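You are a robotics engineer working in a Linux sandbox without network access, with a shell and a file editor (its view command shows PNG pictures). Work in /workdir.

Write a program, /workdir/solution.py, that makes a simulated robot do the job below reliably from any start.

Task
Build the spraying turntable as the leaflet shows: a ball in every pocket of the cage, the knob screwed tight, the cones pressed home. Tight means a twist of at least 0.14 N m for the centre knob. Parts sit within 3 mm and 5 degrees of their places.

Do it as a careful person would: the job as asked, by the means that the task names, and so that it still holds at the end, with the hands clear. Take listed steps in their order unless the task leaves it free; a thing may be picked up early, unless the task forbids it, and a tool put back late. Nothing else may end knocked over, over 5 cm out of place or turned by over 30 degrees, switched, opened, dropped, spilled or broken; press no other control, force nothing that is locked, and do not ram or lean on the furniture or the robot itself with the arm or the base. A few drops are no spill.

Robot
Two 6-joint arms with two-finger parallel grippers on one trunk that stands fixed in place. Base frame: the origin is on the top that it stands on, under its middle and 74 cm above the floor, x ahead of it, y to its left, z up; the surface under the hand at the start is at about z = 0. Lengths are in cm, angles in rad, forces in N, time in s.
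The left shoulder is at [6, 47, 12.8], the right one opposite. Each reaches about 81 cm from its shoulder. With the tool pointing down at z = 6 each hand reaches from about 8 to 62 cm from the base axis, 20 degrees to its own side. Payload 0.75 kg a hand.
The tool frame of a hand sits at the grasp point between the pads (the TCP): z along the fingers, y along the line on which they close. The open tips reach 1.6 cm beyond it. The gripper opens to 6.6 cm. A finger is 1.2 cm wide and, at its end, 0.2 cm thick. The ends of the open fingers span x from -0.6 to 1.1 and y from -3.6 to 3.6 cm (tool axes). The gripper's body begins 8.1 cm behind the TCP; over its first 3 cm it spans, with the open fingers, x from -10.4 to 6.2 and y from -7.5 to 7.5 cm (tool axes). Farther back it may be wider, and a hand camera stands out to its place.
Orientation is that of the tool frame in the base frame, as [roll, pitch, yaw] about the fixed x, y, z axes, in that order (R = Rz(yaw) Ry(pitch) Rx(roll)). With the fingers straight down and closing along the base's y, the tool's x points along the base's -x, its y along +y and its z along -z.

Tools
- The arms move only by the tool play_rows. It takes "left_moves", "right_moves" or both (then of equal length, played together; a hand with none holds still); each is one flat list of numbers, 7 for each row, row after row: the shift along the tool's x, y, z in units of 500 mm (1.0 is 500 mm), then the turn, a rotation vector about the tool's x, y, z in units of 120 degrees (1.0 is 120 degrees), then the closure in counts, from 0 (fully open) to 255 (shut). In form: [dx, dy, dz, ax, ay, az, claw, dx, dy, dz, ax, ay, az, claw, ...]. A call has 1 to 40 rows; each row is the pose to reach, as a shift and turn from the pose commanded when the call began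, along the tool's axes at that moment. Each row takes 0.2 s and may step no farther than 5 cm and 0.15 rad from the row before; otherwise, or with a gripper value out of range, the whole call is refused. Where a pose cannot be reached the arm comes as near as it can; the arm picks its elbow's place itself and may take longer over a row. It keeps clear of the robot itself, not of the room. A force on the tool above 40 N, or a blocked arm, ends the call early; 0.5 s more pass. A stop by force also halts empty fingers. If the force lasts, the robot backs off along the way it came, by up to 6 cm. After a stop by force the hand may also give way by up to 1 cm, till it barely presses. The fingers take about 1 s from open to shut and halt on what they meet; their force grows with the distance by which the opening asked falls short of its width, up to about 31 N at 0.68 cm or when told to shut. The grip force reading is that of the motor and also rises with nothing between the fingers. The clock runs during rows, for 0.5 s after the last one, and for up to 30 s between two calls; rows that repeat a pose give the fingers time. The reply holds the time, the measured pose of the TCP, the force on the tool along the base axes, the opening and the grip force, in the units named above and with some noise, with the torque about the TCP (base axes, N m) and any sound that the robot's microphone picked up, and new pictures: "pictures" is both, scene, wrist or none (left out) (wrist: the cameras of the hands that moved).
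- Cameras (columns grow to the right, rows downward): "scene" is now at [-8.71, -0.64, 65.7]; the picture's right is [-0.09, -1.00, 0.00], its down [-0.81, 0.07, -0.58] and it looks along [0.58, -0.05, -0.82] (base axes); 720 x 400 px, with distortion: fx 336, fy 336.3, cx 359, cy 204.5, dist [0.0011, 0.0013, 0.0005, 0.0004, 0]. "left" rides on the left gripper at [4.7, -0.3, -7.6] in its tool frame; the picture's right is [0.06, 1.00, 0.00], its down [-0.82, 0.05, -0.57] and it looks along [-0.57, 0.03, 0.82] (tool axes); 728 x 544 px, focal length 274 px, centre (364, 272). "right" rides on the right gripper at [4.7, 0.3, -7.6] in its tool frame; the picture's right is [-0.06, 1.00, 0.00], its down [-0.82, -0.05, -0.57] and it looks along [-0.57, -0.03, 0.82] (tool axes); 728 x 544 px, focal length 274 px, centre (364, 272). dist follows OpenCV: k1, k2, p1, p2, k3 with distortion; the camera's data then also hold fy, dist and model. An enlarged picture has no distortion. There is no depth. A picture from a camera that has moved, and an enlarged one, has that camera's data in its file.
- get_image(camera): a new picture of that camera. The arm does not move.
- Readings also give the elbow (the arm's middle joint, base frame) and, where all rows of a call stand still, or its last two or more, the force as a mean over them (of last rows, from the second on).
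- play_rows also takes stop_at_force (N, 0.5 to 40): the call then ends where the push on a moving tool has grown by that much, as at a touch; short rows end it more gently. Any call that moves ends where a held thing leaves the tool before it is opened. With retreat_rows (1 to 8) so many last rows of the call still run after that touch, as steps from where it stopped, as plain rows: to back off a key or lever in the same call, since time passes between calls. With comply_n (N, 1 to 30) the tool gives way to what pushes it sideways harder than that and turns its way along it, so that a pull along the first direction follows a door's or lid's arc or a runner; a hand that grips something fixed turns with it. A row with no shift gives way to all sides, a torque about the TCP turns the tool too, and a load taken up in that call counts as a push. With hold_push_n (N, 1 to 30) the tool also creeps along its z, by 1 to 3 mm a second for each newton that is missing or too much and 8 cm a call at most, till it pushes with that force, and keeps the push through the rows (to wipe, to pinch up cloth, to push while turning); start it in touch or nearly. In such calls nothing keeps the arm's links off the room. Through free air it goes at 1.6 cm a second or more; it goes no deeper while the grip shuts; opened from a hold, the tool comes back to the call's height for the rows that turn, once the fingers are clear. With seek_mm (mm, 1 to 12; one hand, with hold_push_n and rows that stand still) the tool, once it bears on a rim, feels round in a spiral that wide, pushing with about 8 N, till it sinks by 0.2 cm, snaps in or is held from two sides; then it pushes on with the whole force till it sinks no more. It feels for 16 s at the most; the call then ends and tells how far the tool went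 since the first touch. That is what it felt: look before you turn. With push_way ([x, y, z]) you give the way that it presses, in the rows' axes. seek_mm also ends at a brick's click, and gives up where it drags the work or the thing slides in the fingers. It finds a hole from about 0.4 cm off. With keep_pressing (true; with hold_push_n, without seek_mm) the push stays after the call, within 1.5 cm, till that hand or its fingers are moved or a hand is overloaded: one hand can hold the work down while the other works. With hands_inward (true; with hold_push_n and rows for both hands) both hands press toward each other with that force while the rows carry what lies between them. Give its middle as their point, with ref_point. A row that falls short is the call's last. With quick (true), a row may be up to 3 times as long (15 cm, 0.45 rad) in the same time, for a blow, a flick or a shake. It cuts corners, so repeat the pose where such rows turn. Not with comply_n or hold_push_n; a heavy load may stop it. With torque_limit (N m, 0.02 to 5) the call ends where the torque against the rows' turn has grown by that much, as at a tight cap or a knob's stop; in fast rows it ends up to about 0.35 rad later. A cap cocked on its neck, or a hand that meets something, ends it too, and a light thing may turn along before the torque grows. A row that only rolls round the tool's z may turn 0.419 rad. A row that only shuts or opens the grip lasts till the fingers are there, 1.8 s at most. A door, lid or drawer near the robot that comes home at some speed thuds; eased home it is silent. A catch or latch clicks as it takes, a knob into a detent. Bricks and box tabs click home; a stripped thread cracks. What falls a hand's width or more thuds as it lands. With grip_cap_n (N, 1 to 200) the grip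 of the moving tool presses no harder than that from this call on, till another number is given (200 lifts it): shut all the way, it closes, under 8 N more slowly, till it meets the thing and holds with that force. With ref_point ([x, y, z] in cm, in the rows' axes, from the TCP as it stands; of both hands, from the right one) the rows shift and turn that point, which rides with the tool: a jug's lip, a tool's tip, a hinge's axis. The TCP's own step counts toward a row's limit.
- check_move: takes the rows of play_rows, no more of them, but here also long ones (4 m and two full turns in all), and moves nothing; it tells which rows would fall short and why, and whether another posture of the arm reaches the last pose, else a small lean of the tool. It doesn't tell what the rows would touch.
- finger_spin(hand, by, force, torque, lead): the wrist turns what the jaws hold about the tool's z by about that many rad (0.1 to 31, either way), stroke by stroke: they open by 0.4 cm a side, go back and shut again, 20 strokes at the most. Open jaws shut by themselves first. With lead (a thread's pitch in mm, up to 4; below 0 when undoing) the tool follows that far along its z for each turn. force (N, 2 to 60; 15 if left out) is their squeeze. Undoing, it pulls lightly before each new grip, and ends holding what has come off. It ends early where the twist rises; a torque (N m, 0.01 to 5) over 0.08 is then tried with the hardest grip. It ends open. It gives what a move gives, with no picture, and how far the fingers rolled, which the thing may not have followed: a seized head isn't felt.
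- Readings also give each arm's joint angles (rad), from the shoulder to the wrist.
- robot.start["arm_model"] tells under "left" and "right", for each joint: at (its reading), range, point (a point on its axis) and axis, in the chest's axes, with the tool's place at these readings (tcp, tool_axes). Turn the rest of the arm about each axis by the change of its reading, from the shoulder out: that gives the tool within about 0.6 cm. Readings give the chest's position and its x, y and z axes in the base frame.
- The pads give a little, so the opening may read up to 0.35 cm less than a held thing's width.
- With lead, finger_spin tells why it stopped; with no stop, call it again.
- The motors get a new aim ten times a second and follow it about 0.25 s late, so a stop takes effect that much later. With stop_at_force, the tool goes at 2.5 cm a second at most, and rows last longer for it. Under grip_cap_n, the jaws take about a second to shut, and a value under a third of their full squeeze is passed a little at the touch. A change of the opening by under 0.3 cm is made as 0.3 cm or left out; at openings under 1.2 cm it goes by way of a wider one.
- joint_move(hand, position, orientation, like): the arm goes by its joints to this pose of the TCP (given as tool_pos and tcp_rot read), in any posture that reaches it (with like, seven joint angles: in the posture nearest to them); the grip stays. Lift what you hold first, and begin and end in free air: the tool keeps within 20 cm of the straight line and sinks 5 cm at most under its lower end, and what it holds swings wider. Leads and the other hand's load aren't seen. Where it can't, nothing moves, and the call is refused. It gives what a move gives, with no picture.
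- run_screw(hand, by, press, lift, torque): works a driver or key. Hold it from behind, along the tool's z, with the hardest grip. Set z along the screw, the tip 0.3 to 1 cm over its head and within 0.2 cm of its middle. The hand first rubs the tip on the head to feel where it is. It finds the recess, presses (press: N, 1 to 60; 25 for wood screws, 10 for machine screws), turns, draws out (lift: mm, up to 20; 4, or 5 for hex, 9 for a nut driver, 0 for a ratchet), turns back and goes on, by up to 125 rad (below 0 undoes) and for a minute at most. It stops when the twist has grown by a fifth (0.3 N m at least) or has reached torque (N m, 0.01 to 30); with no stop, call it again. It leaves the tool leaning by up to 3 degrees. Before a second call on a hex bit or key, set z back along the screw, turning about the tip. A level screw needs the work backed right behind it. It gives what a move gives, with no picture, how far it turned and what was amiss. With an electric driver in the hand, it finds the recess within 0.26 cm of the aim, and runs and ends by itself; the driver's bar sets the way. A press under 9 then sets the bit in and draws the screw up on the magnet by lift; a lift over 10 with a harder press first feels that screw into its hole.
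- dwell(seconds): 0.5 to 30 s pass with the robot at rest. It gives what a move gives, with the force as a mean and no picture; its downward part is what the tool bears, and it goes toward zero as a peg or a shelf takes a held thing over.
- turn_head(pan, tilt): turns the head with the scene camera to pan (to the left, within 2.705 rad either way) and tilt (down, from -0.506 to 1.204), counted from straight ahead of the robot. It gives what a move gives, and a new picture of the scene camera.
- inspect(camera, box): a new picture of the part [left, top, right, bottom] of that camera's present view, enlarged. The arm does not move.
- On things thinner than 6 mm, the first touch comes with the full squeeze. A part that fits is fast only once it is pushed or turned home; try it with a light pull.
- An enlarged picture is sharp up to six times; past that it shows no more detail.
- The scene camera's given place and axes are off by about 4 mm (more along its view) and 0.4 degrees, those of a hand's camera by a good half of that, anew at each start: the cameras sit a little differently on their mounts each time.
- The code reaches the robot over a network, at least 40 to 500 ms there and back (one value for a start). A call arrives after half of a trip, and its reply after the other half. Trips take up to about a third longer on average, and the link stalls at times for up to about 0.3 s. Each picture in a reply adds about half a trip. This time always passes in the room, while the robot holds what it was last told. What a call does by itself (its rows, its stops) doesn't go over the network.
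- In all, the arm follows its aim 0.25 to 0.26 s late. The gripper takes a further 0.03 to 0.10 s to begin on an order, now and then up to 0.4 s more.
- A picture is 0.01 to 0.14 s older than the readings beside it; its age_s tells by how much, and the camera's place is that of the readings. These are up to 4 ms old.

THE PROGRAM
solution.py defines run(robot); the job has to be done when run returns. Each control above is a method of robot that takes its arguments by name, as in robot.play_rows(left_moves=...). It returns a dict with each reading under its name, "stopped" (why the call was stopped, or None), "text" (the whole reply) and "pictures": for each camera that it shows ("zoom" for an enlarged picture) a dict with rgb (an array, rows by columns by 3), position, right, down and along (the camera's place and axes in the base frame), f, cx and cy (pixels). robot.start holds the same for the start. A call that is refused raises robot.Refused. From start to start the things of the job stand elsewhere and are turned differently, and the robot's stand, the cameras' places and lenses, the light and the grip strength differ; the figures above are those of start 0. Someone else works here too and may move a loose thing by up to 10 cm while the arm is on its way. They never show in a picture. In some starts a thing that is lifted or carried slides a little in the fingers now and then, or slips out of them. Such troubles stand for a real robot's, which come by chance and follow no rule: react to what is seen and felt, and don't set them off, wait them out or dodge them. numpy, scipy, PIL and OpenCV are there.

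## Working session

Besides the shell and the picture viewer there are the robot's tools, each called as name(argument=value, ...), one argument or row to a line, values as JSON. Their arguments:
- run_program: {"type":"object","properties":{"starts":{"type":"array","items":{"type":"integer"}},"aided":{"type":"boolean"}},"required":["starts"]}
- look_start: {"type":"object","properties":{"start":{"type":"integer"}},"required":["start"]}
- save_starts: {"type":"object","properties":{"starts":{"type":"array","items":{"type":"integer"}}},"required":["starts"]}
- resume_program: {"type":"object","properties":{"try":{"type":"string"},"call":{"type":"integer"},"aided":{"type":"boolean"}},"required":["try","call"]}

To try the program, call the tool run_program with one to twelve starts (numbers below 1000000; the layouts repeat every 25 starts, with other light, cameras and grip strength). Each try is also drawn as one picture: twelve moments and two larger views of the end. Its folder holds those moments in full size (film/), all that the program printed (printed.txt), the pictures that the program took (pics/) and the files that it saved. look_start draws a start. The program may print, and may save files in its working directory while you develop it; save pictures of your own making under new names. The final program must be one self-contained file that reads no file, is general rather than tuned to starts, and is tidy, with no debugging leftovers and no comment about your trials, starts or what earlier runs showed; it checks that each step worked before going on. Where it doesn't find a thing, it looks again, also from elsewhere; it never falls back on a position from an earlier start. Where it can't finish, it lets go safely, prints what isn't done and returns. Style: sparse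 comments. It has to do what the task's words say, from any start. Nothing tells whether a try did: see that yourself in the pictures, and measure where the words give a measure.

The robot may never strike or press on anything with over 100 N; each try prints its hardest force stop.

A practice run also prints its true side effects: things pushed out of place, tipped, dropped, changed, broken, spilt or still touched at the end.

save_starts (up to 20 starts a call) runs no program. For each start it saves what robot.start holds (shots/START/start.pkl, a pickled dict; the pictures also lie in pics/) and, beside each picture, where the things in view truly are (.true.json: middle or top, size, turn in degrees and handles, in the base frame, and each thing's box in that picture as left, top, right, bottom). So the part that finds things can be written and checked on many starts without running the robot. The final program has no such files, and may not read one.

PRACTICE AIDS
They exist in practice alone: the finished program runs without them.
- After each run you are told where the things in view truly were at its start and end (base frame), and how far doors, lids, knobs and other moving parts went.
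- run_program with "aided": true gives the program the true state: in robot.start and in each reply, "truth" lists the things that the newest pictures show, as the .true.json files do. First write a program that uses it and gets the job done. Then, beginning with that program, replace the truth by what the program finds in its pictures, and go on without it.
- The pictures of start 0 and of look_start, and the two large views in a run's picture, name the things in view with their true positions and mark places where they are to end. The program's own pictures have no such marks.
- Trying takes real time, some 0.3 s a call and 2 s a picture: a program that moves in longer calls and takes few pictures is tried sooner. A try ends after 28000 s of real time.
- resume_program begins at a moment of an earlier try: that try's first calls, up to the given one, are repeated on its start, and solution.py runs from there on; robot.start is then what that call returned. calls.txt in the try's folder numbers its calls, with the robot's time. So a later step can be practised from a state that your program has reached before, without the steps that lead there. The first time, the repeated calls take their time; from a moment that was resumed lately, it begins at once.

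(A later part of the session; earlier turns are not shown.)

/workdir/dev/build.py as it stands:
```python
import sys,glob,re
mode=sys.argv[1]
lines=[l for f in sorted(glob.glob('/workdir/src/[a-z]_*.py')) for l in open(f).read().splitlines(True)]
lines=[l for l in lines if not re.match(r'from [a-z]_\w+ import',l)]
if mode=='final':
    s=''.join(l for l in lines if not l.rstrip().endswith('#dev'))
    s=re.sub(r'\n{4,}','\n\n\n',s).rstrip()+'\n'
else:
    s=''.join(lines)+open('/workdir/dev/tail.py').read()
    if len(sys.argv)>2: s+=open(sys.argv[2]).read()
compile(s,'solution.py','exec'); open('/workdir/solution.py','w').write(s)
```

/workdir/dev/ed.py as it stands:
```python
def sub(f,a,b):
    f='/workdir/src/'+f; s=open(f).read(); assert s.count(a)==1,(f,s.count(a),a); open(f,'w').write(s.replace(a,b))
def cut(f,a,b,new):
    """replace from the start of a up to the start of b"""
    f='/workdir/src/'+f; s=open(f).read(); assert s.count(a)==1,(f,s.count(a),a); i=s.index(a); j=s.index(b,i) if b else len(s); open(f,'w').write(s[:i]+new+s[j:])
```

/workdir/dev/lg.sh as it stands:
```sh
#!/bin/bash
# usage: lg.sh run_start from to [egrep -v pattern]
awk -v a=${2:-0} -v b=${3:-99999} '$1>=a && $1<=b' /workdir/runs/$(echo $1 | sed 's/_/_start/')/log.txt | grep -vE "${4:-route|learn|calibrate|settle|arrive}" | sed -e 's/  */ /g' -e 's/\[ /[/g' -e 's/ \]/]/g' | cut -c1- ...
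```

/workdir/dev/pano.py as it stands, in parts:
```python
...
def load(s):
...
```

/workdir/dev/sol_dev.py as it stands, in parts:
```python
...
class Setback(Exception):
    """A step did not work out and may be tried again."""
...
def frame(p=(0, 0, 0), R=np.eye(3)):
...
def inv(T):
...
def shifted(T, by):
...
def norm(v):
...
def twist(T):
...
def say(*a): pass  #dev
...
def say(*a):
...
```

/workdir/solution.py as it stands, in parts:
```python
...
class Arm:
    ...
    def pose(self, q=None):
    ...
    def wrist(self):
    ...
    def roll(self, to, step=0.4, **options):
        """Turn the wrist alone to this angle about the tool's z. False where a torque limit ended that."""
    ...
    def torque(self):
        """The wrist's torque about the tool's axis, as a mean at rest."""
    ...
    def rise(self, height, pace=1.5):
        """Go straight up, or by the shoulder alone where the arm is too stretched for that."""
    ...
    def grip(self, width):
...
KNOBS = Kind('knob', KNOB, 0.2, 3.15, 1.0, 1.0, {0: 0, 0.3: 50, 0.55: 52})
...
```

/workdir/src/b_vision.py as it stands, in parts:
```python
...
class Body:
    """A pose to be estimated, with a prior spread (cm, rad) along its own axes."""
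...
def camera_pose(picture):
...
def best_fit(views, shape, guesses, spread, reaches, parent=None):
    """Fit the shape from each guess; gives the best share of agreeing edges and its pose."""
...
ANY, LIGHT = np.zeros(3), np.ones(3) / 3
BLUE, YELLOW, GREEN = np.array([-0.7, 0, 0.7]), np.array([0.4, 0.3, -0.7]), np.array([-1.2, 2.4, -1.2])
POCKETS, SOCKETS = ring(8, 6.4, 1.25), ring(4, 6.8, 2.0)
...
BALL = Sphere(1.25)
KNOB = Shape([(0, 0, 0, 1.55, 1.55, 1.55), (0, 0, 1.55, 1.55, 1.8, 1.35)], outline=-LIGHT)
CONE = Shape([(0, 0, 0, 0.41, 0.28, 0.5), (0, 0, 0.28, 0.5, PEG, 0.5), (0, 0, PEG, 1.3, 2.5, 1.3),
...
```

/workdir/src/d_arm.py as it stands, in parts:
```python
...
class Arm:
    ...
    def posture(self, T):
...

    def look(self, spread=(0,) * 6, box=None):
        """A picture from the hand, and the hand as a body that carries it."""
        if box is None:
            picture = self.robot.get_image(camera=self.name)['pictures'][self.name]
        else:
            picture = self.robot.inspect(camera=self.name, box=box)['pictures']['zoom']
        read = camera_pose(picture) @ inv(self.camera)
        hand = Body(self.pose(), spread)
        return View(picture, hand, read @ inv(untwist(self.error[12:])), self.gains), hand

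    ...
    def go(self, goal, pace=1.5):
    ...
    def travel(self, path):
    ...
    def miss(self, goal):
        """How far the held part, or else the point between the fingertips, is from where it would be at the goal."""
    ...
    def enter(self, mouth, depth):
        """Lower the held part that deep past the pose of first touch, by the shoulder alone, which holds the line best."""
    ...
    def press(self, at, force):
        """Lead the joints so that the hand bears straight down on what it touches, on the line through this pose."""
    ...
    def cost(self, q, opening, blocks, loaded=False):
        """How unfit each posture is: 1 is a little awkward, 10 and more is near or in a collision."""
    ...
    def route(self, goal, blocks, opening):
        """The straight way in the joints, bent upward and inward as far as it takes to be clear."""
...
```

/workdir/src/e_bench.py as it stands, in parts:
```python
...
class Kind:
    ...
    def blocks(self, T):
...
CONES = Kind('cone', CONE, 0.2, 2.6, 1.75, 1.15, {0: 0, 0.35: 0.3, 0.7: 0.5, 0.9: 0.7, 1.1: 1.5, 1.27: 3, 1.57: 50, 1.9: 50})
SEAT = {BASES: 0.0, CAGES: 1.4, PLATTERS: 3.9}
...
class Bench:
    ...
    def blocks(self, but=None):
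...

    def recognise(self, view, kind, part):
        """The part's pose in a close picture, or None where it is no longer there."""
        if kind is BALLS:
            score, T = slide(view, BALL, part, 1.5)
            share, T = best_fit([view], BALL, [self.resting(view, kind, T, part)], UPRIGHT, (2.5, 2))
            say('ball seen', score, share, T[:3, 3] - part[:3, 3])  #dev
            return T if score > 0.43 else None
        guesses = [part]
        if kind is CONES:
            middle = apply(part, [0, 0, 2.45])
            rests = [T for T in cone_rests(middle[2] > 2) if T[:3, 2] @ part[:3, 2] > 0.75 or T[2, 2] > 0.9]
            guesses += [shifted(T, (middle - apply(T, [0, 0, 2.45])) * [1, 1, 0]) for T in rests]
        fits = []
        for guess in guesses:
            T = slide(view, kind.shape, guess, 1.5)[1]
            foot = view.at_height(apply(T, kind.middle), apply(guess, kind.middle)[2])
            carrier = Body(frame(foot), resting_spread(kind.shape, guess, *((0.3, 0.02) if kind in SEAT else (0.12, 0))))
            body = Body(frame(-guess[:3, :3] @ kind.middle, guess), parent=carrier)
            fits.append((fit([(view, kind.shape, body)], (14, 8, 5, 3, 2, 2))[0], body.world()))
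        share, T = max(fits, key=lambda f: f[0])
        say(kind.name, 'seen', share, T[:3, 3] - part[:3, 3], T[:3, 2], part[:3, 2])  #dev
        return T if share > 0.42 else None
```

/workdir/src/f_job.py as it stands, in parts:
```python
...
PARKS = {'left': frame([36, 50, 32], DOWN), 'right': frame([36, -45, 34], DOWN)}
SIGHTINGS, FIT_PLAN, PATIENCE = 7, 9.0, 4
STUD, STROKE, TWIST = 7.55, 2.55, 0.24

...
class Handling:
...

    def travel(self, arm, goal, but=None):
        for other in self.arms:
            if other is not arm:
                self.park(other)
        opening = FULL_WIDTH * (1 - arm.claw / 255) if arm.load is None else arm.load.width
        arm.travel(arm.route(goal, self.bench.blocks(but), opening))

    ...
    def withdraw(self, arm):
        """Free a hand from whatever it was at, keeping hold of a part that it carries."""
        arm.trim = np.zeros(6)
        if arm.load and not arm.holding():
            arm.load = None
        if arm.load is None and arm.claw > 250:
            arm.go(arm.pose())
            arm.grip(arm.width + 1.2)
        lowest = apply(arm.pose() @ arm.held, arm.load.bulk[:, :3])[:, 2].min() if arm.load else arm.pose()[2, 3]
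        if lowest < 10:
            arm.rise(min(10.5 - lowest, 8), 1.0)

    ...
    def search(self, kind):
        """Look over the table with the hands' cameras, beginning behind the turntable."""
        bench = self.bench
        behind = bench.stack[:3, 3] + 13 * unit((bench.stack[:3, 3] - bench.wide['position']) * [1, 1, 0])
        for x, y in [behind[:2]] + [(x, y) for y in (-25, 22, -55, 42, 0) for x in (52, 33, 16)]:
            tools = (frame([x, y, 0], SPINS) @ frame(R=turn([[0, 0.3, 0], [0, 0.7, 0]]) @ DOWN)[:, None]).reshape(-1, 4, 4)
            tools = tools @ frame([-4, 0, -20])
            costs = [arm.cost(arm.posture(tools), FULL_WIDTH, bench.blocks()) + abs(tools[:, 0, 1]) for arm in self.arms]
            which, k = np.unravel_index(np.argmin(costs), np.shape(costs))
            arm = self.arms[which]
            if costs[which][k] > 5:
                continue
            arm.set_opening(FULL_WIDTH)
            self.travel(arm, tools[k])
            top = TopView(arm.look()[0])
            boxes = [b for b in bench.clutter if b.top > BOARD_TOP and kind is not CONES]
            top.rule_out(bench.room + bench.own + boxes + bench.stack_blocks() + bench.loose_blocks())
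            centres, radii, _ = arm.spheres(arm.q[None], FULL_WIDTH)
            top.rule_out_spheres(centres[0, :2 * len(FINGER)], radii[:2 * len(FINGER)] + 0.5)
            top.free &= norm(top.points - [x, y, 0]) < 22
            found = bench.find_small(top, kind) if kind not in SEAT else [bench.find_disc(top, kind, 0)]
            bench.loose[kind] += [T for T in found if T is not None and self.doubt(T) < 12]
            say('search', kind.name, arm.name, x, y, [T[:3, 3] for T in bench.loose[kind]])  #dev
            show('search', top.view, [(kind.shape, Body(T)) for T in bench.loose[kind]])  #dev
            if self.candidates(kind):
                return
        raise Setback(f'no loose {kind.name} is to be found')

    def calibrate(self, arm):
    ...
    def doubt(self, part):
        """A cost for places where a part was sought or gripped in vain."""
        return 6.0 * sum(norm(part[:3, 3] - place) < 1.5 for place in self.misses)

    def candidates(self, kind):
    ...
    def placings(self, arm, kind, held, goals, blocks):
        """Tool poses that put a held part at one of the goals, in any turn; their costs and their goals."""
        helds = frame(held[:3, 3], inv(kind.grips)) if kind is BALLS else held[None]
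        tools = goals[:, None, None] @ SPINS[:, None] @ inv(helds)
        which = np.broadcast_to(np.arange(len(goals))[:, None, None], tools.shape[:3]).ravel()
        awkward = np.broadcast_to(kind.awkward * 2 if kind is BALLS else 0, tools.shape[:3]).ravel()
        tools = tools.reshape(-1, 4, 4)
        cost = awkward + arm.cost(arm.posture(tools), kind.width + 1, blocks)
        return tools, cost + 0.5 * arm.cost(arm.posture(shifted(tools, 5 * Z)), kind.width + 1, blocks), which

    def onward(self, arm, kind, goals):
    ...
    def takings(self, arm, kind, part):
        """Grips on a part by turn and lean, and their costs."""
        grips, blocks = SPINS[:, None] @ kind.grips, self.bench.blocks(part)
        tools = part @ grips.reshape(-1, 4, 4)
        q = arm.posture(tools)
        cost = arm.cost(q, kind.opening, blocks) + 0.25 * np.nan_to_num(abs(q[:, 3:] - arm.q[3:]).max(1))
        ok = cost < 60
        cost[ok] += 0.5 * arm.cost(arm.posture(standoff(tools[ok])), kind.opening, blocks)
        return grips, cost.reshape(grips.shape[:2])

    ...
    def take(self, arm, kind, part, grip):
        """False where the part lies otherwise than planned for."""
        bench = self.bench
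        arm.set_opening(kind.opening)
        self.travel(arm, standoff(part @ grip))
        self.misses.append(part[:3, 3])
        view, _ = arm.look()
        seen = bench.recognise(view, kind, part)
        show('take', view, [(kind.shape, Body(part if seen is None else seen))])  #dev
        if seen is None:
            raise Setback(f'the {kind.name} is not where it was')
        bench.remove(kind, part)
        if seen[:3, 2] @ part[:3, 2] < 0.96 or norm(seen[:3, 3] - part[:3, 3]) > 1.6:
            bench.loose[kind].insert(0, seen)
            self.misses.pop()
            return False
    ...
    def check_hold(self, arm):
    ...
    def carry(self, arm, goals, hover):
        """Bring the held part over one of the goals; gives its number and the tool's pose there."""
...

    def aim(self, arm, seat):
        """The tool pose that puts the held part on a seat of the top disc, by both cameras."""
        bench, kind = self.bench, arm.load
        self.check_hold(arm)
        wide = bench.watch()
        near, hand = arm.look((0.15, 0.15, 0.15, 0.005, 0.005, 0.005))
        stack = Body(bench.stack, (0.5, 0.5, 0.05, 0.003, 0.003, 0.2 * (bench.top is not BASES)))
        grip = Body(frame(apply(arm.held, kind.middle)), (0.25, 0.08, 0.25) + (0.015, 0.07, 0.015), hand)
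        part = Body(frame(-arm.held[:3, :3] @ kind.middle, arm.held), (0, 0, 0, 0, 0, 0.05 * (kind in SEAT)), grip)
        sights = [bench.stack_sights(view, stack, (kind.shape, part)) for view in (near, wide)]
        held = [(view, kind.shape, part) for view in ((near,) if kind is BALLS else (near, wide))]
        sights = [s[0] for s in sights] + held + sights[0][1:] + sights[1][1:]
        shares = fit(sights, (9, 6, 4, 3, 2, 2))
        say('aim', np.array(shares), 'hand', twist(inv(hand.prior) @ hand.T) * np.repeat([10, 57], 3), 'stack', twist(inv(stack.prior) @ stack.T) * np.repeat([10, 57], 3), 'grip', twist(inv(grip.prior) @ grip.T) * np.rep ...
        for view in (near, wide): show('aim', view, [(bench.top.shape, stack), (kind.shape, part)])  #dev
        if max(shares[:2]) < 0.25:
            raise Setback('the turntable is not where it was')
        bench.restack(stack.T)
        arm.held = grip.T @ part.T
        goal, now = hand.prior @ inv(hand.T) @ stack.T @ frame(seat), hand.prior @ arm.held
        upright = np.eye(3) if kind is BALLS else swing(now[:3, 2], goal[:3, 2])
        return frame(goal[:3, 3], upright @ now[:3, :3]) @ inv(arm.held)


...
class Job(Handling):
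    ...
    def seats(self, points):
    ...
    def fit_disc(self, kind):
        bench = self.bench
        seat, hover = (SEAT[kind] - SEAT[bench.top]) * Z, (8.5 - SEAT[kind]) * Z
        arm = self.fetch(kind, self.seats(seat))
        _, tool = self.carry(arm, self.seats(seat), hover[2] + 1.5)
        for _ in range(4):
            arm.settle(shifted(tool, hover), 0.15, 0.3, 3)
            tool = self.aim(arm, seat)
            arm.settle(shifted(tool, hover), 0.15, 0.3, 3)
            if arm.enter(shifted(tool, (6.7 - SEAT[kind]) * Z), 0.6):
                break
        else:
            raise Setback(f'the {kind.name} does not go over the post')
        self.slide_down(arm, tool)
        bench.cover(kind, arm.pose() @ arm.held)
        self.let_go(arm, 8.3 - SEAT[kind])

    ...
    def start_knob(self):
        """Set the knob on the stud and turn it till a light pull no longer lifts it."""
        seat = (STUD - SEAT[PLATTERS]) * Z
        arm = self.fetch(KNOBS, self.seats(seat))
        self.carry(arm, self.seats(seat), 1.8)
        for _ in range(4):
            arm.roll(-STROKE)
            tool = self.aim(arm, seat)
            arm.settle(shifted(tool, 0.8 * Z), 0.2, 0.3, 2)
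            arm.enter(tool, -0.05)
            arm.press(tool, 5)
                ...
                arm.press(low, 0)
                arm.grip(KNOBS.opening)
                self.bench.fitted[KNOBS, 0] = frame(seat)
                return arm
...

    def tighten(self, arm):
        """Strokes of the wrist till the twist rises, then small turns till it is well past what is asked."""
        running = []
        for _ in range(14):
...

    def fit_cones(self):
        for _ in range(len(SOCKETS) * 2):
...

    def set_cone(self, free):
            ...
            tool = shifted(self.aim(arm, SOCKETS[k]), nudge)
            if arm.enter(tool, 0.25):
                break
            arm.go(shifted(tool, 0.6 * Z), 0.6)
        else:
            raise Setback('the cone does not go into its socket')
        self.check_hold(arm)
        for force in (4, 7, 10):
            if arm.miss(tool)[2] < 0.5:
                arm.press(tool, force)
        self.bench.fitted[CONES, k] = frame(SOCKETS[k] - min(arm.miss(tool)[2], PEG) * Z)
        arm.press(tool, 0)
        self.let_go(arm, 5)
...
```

```bash
cd /workdir && cat > /tmp/e1.py <<'EOF'
import sys; sys.path.insert(0,'/workdir/dev')
from ed import *
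sub('b_vision.py',"(0, 0, 1.55, 1.55, 1.8, 1.35)], outline=-LIGHT)","(0, 0, 1.55, 1.55, 1.8, 1.35)], outline=-LIGHT - GREEN)")
# hover height in placings
sub('f_job.py',"""        cost = awkward + arm.cost(arm.posture(tools), kind.width + 1, blocks)
        return tools, cost + 0.5 * arm.cost(arm.posture(shifted(tools, 5 * Z)), kind.width + 1, blocks), which
""","""        above = shifted(tools, (CLEAR_OF_POST - goals[0, 2, 3] if kind in SEAT else 5) * Z)
        down, up = (arm.cost(arm.posture(T), kind.width + 1, blocks) for T in (tools, above))
        return tools, awkward + down + 0.5 * up, which
""")
sub('f_job.py',"STUD, STROKE, TWIST = 7.55, 2.55, 0.24","STUD, CLEAR_OF_POST, STROKE, TWIST = 7.55, 10.0, 2.55, 0.24")
sub('f_job.py',"self.carry(arm, self.seats(seat), hover[2] + 1.5)","self.carry(arm, self.seats(seat), CLEAR_OF_POST - SEAT[kind])")
sub('f_job.py',"SIGHTINGS, FIT_PLAN, PATIENCE = 7, 9.0, 4","SIGHTINGS, FIT_PLAN, PATIENCE = 7, 9.0, 7")
# misses remember the tool pose too
sub('f_job.py',"""        return 6.0 * sum(norm(part[:3, 3] - place) < 1.5 for place in self.misses)
""","""        return 4.0 * sum(norm(part[:3, 3] - place) < 1.5 for place, _ in self.misses)
""")
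sub('f_job.py',"""        self.misses.append(part[:3, 3])
""","""        self.misses.append((part[:3, 3], part @ grip))
""")
sub('f_job.py',"""        ok = cost < 60
""","""        for _, tried in self.misses:
            cost += 5 * (norm(twist(inv(tried) @ tools) * [1, 1, 1, 4, 4, 4]) < 3)
        ok = cost < 60
""")
sub('f_job.py',"""        raise Setback(f'no loose {kind.name} is to be found')
""","""        self.misses = []
        raise Setback(f'no loose {kind.name} is to be found')
""")
sub('f_job.py',"seen = bench.recognise(view, kind, part)","seen = bench.recognise(view, kind, part, 0.3 if self.doubt(part) > 4 else 0.42)")
sub('e_bench.py',"def recognise(self, view, kind, part):","def recognise(self, view, kind, part, least):")
sub('e_bench.py',"return T if share > 0.42 else None","return T if share > least else None")
# cone entry
cut('f_job.py',"            if arm.enter(tool, 0.25):","        self.bench.fitted[CONES, k] = frame(SOCKETS[k] - min","""            arm.enter(tool, 0.25)
            for force, least in ((4, -0.15), (7, 0.05), (10, 0.15)):
                if least < arm.miss(tool)[2] < 0.5:
                    arm.press(tool, force)
            if arm.miss(tool)[2] > 0.3:
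                break
            arm.go(shifted(tool, 0.6 * Z), 0.6)
        else:
            raise Setback('the cone does not go into its socket')
        self.check_hold(arm)
""")
# slides in the fingers
sub('f_job.py',"""    def aim(self, arm, seat):""","""    def notice_slide(self, arm, view, hand):
        \"\"\"Seek the held part farther down in the fingers, too.\"\"\"
        guesses = [shifted(arm.held, -sunk * hand.T[2, :3]) for sunk in (0, 0.5, 1)]
        fits = [best_fit([view], arm.load.shape, [T], (0.2, 0.2, 0.2, 0.07, 0.07, 0), (9, 6, 3, 2), hand) for T in guesses]
        share, T = max(fits, key=lambda f: f[0])
        if share > fits[0][0] + 0.25:
            say('SLID', fits[0][0], share, twist(inv(arm.held) @ T) * np.repeat([10, 57], 3))  #dev
            arm.held = T

    def aim(self, arm, seat):""")
sub('f_job.py',"""        stack = Body(bench.stack, (0.5,""","""        self.notice_slide(arm, near, hand)
        stack = Body(bench.stack, (0.5,""")
# tidy
sub('f_job.py',"def travel(self, arm, goal, but=None):","def travel(self, arm, goal):")
sub('f_job.py',"arm.route(goal, self.bench.blocks(but), opening)","arm.route(goal, self.bench.blocks(), opening)")
cut('d_arm.py',"    def look(self, spread=(0,) * 6, box=None):","        read = camera_pose(picture)",'''    def look(self, spread=(0,) * 6):
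        """A picture from the hand, and the hand as a body that carries it."""
        picture = self.robot.get_image(camera=self.name)['pictures'][self.name]
''')
EOF
python3 /tmp/e1.py && python3 dev/build.py dev && W=200 dev/lg.sh 034_22 343 346 "xxx"; python3 dev/tr.py 034_22 340 346 left "knob" | cut -c1-200
```

```text
344 twist -0.05 0.25
345 SETBACK the left arm stopped in row 10 (left hand): the held thing left the tool; the commanded pose is now the measured one 
345 ===== round clock 601.80 real 570.76
340 play_ 4 591.9 [31.8 -0.8  9.4] 3.0 [-3.8, 7.3, -15.4] [([32.0, -1.0, 7.6], 0)]  
341 play_ 1 592.9 [31.8 -0.8  9.5] 3.0 [-9.2, 15.7, -18.6] [([32.0, -1.0, 7.6], 0)]  
342 play_ 4 594.5 [31.8 -0.8  9.5] 3.0 [-8.0, 14.5, -17.9] [([32.0, -1.0, 7.6], 0)]  
343 play_ 1 595.5 [31.8 -0.8  9.5] 3.0 [-0.8, 1.5, -11.8] [([32.0, -1.0, 7.6], 0)]  
344 play_ 4 597.1 [31.8 -0.8  9.5] 3.0 [-0.2, 0.6, -12.6] [([32.0, -1.0, 7.6], 0)]  
345 play_ 10 601.8 [31.8 -1.1 10.3] 0.0 [1.0, -1.3, -0.8] [([32.0, -1.0, 7.6], 0)]  stopped in row 10 (left hand): the held thing left
346 play_ 3 603.2 [31.8 -1.1 10.9] 0.0 [3.0, -7.1, -2.1] [([32.0, -1.0, 7.6], 0)]  
```

```bash
cd /workdir && for r in runs/031_start* runs/034_start*; do echo -n "${r:9}: "; grep -E " running| twist|SETBACK the (left|right|knob)" $r/log.txt | awk '{ if ($2=="running") printf "R%s ", $3; else if ($2=="twist") printf "%d ", $4*100; else printf "SB " }'; echo; done
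```

```text
start15: SB SB R0.07 R0.02 R0.03 R0.00 R0.01 R0.02 7 14 10 17 19 18 19 19 23 23 27 25 
start2: R0.03 R0.04 R0.04 R0.07 R0.02 R0.01 16 20 20 20 21 24 26 21 28 28 
start21: R0.04 R0.04 R-0.02 R0.02 R0.01 R0.08 1 9 13 16 20 20 22 28 23 26 31 
start24: SB SB R0.04 R0.02 R0.04 R0.01 R0.05 R0.06 10 19 13 17 24 21 24 25 27 23 28 36 
start6: SB R0.07 R0.05 R0.05 R0.05 R0.05 R0.02 17 19 16 14 25 16 25 24 28 28 30 
start9: R0.02 R-0.01 R-0.03 R0.04 R0.04 R0.05 12 11 15 21 19 25 20 27 26 24 25 25 8 26 28 
start0: R0.06 R0.01 R0.09 R-0.03 R0.04 R0.11 11 20 19 18 21 24 24 36 
start1: R-0.00 R0.02 R0.09 R0.03 R0.02 R0.03 6 14 19 18 14 17 23 17 27 24 40 
start10: R0.06 R0.08 R0.01 R0.03 R-0.02 R0.06 5 15 22 20 23 30 27 
start13: R0.04 R0.09 R0.03 R0.02 R0.01 R0.04 10 19 14 23 26 28 25 28 30 
start14: R0.07 R0.05 R0.03 R-0.02 R0.03 R0.02 13 21 11 22 23 23 24 23 26 22 28 37 
start16: 
start17: SB SB SB SB 
start18: R0.07 R0.04 R0.01 R0.00 R0.02 R0.05 11 14 20 16 26 24 28 31 
start19: R0.04 R0.04 R0.01 R0.05 R0.06 R-0.01 17 14 18 23 26 25 18 17 24 24 24 25 11 28 27 28 38 
start20: R0.10 R0.02 R0.03 R0.02 R0.05 R0.02 14 20 20 27 23 27 30 
start22: R0.06 R0.02 R0.05 R0.04 R0.01 R0.03 11 8 5 16 18 22 23 26 21 26 26 25 SB 11 28 37 
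start4: R0.03 R0.03 R0.13 R0.01 R0.05 R0.07 9 23 28 16 28 28 
```

```bash
cd /workdir && cat > /tmp/e2.py <<'EOF'
import sys; sys.path.insert(0,'/workdir/dev')
from ed import *
cut('f_job.py',"                arm.go(arm.pose())\n                twists = [-1]","            arm.grip(KNOBS.opening)\n        raise Setback('the knob does not get tight')","""                if self.turn_home(arm, np.clip(np.median(running or 0), 0, 0.1)):
                    arm.roll(arm.wrist() - 0.03)
                    arm.grip(KNOBS.opening)
                    return arm.rise(5)
""")
sub('f_job.py','''        """Strokes of the wrist till the twist rises, then small turns till it is well past what is asked."""
''','''        """Strokes of the wrist, gripping anew for each, till the knob is tight."""
''')
sub('f_job.py',"    def fit_cones(self):",'''    def turn_home(self, arm, friction):
        """Small turns till the twist is well past what is asked. False where the knob still runs freely."""
        arm.press(arm.pose(), 2)
        twists = [0]
        while len(twists) < 7 or len(twists) < 22 and np.mean(twists[-3:]) > 0.06:
            arm.roll(arm.wrist() + 0.04)
            twists.append(arm.torque() - friction)
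            say('twist', arm.q[5], twists[-1], arm.force[2])  #dev
            if len(twists) > 2 and np.mean(twists[-2:]) > TWIST:
                return True
        return False

    def fit_cones(self):''')
EOF
python3 /tmp/e2.py && python3 dev/build.py dev && grep -n "limits" solution.py | head; python3 - <<'EOF'
import pickle,numpy as np
s=pickle.load(open('/workdir/shots/0/start.pkl','rb')); print(np.array(s['arm_model']['left']['range']))
EOF
```

```text
607:        at, self.limits = np.array(model['at'])[used], np.array(model['range'])[used]
879:        low, high = self.chain.limits.T + [[0.15], [-0.15]]
[[-3.05433  3.05433]
 [-1.81514  1.22173]
 [ 0.       0.     ]
 [ 0.03491  3.10669]
 [-3.05433  3.05433]
 [-1.8326   2.19911]
 [-3.05433  3.05433]]
```

```bash
cd /workdir && python3 - <<'EOF'
import sys; sys.path.insert(0,'/workdir/dev')
from ed import *
sub('f_job.py',"        while len(twists) < 7 or len(twists) < 22 and np.mean(twists[-3:]) > 0.06:\n","        while arm.wrist() < STROKE + 0.4 and len(twists) < (22 if np.mean(twists[-3:]) > 0.06 else 7):\n")
EOF
python3 dev/build.py dev
```

```text
(no output)
```

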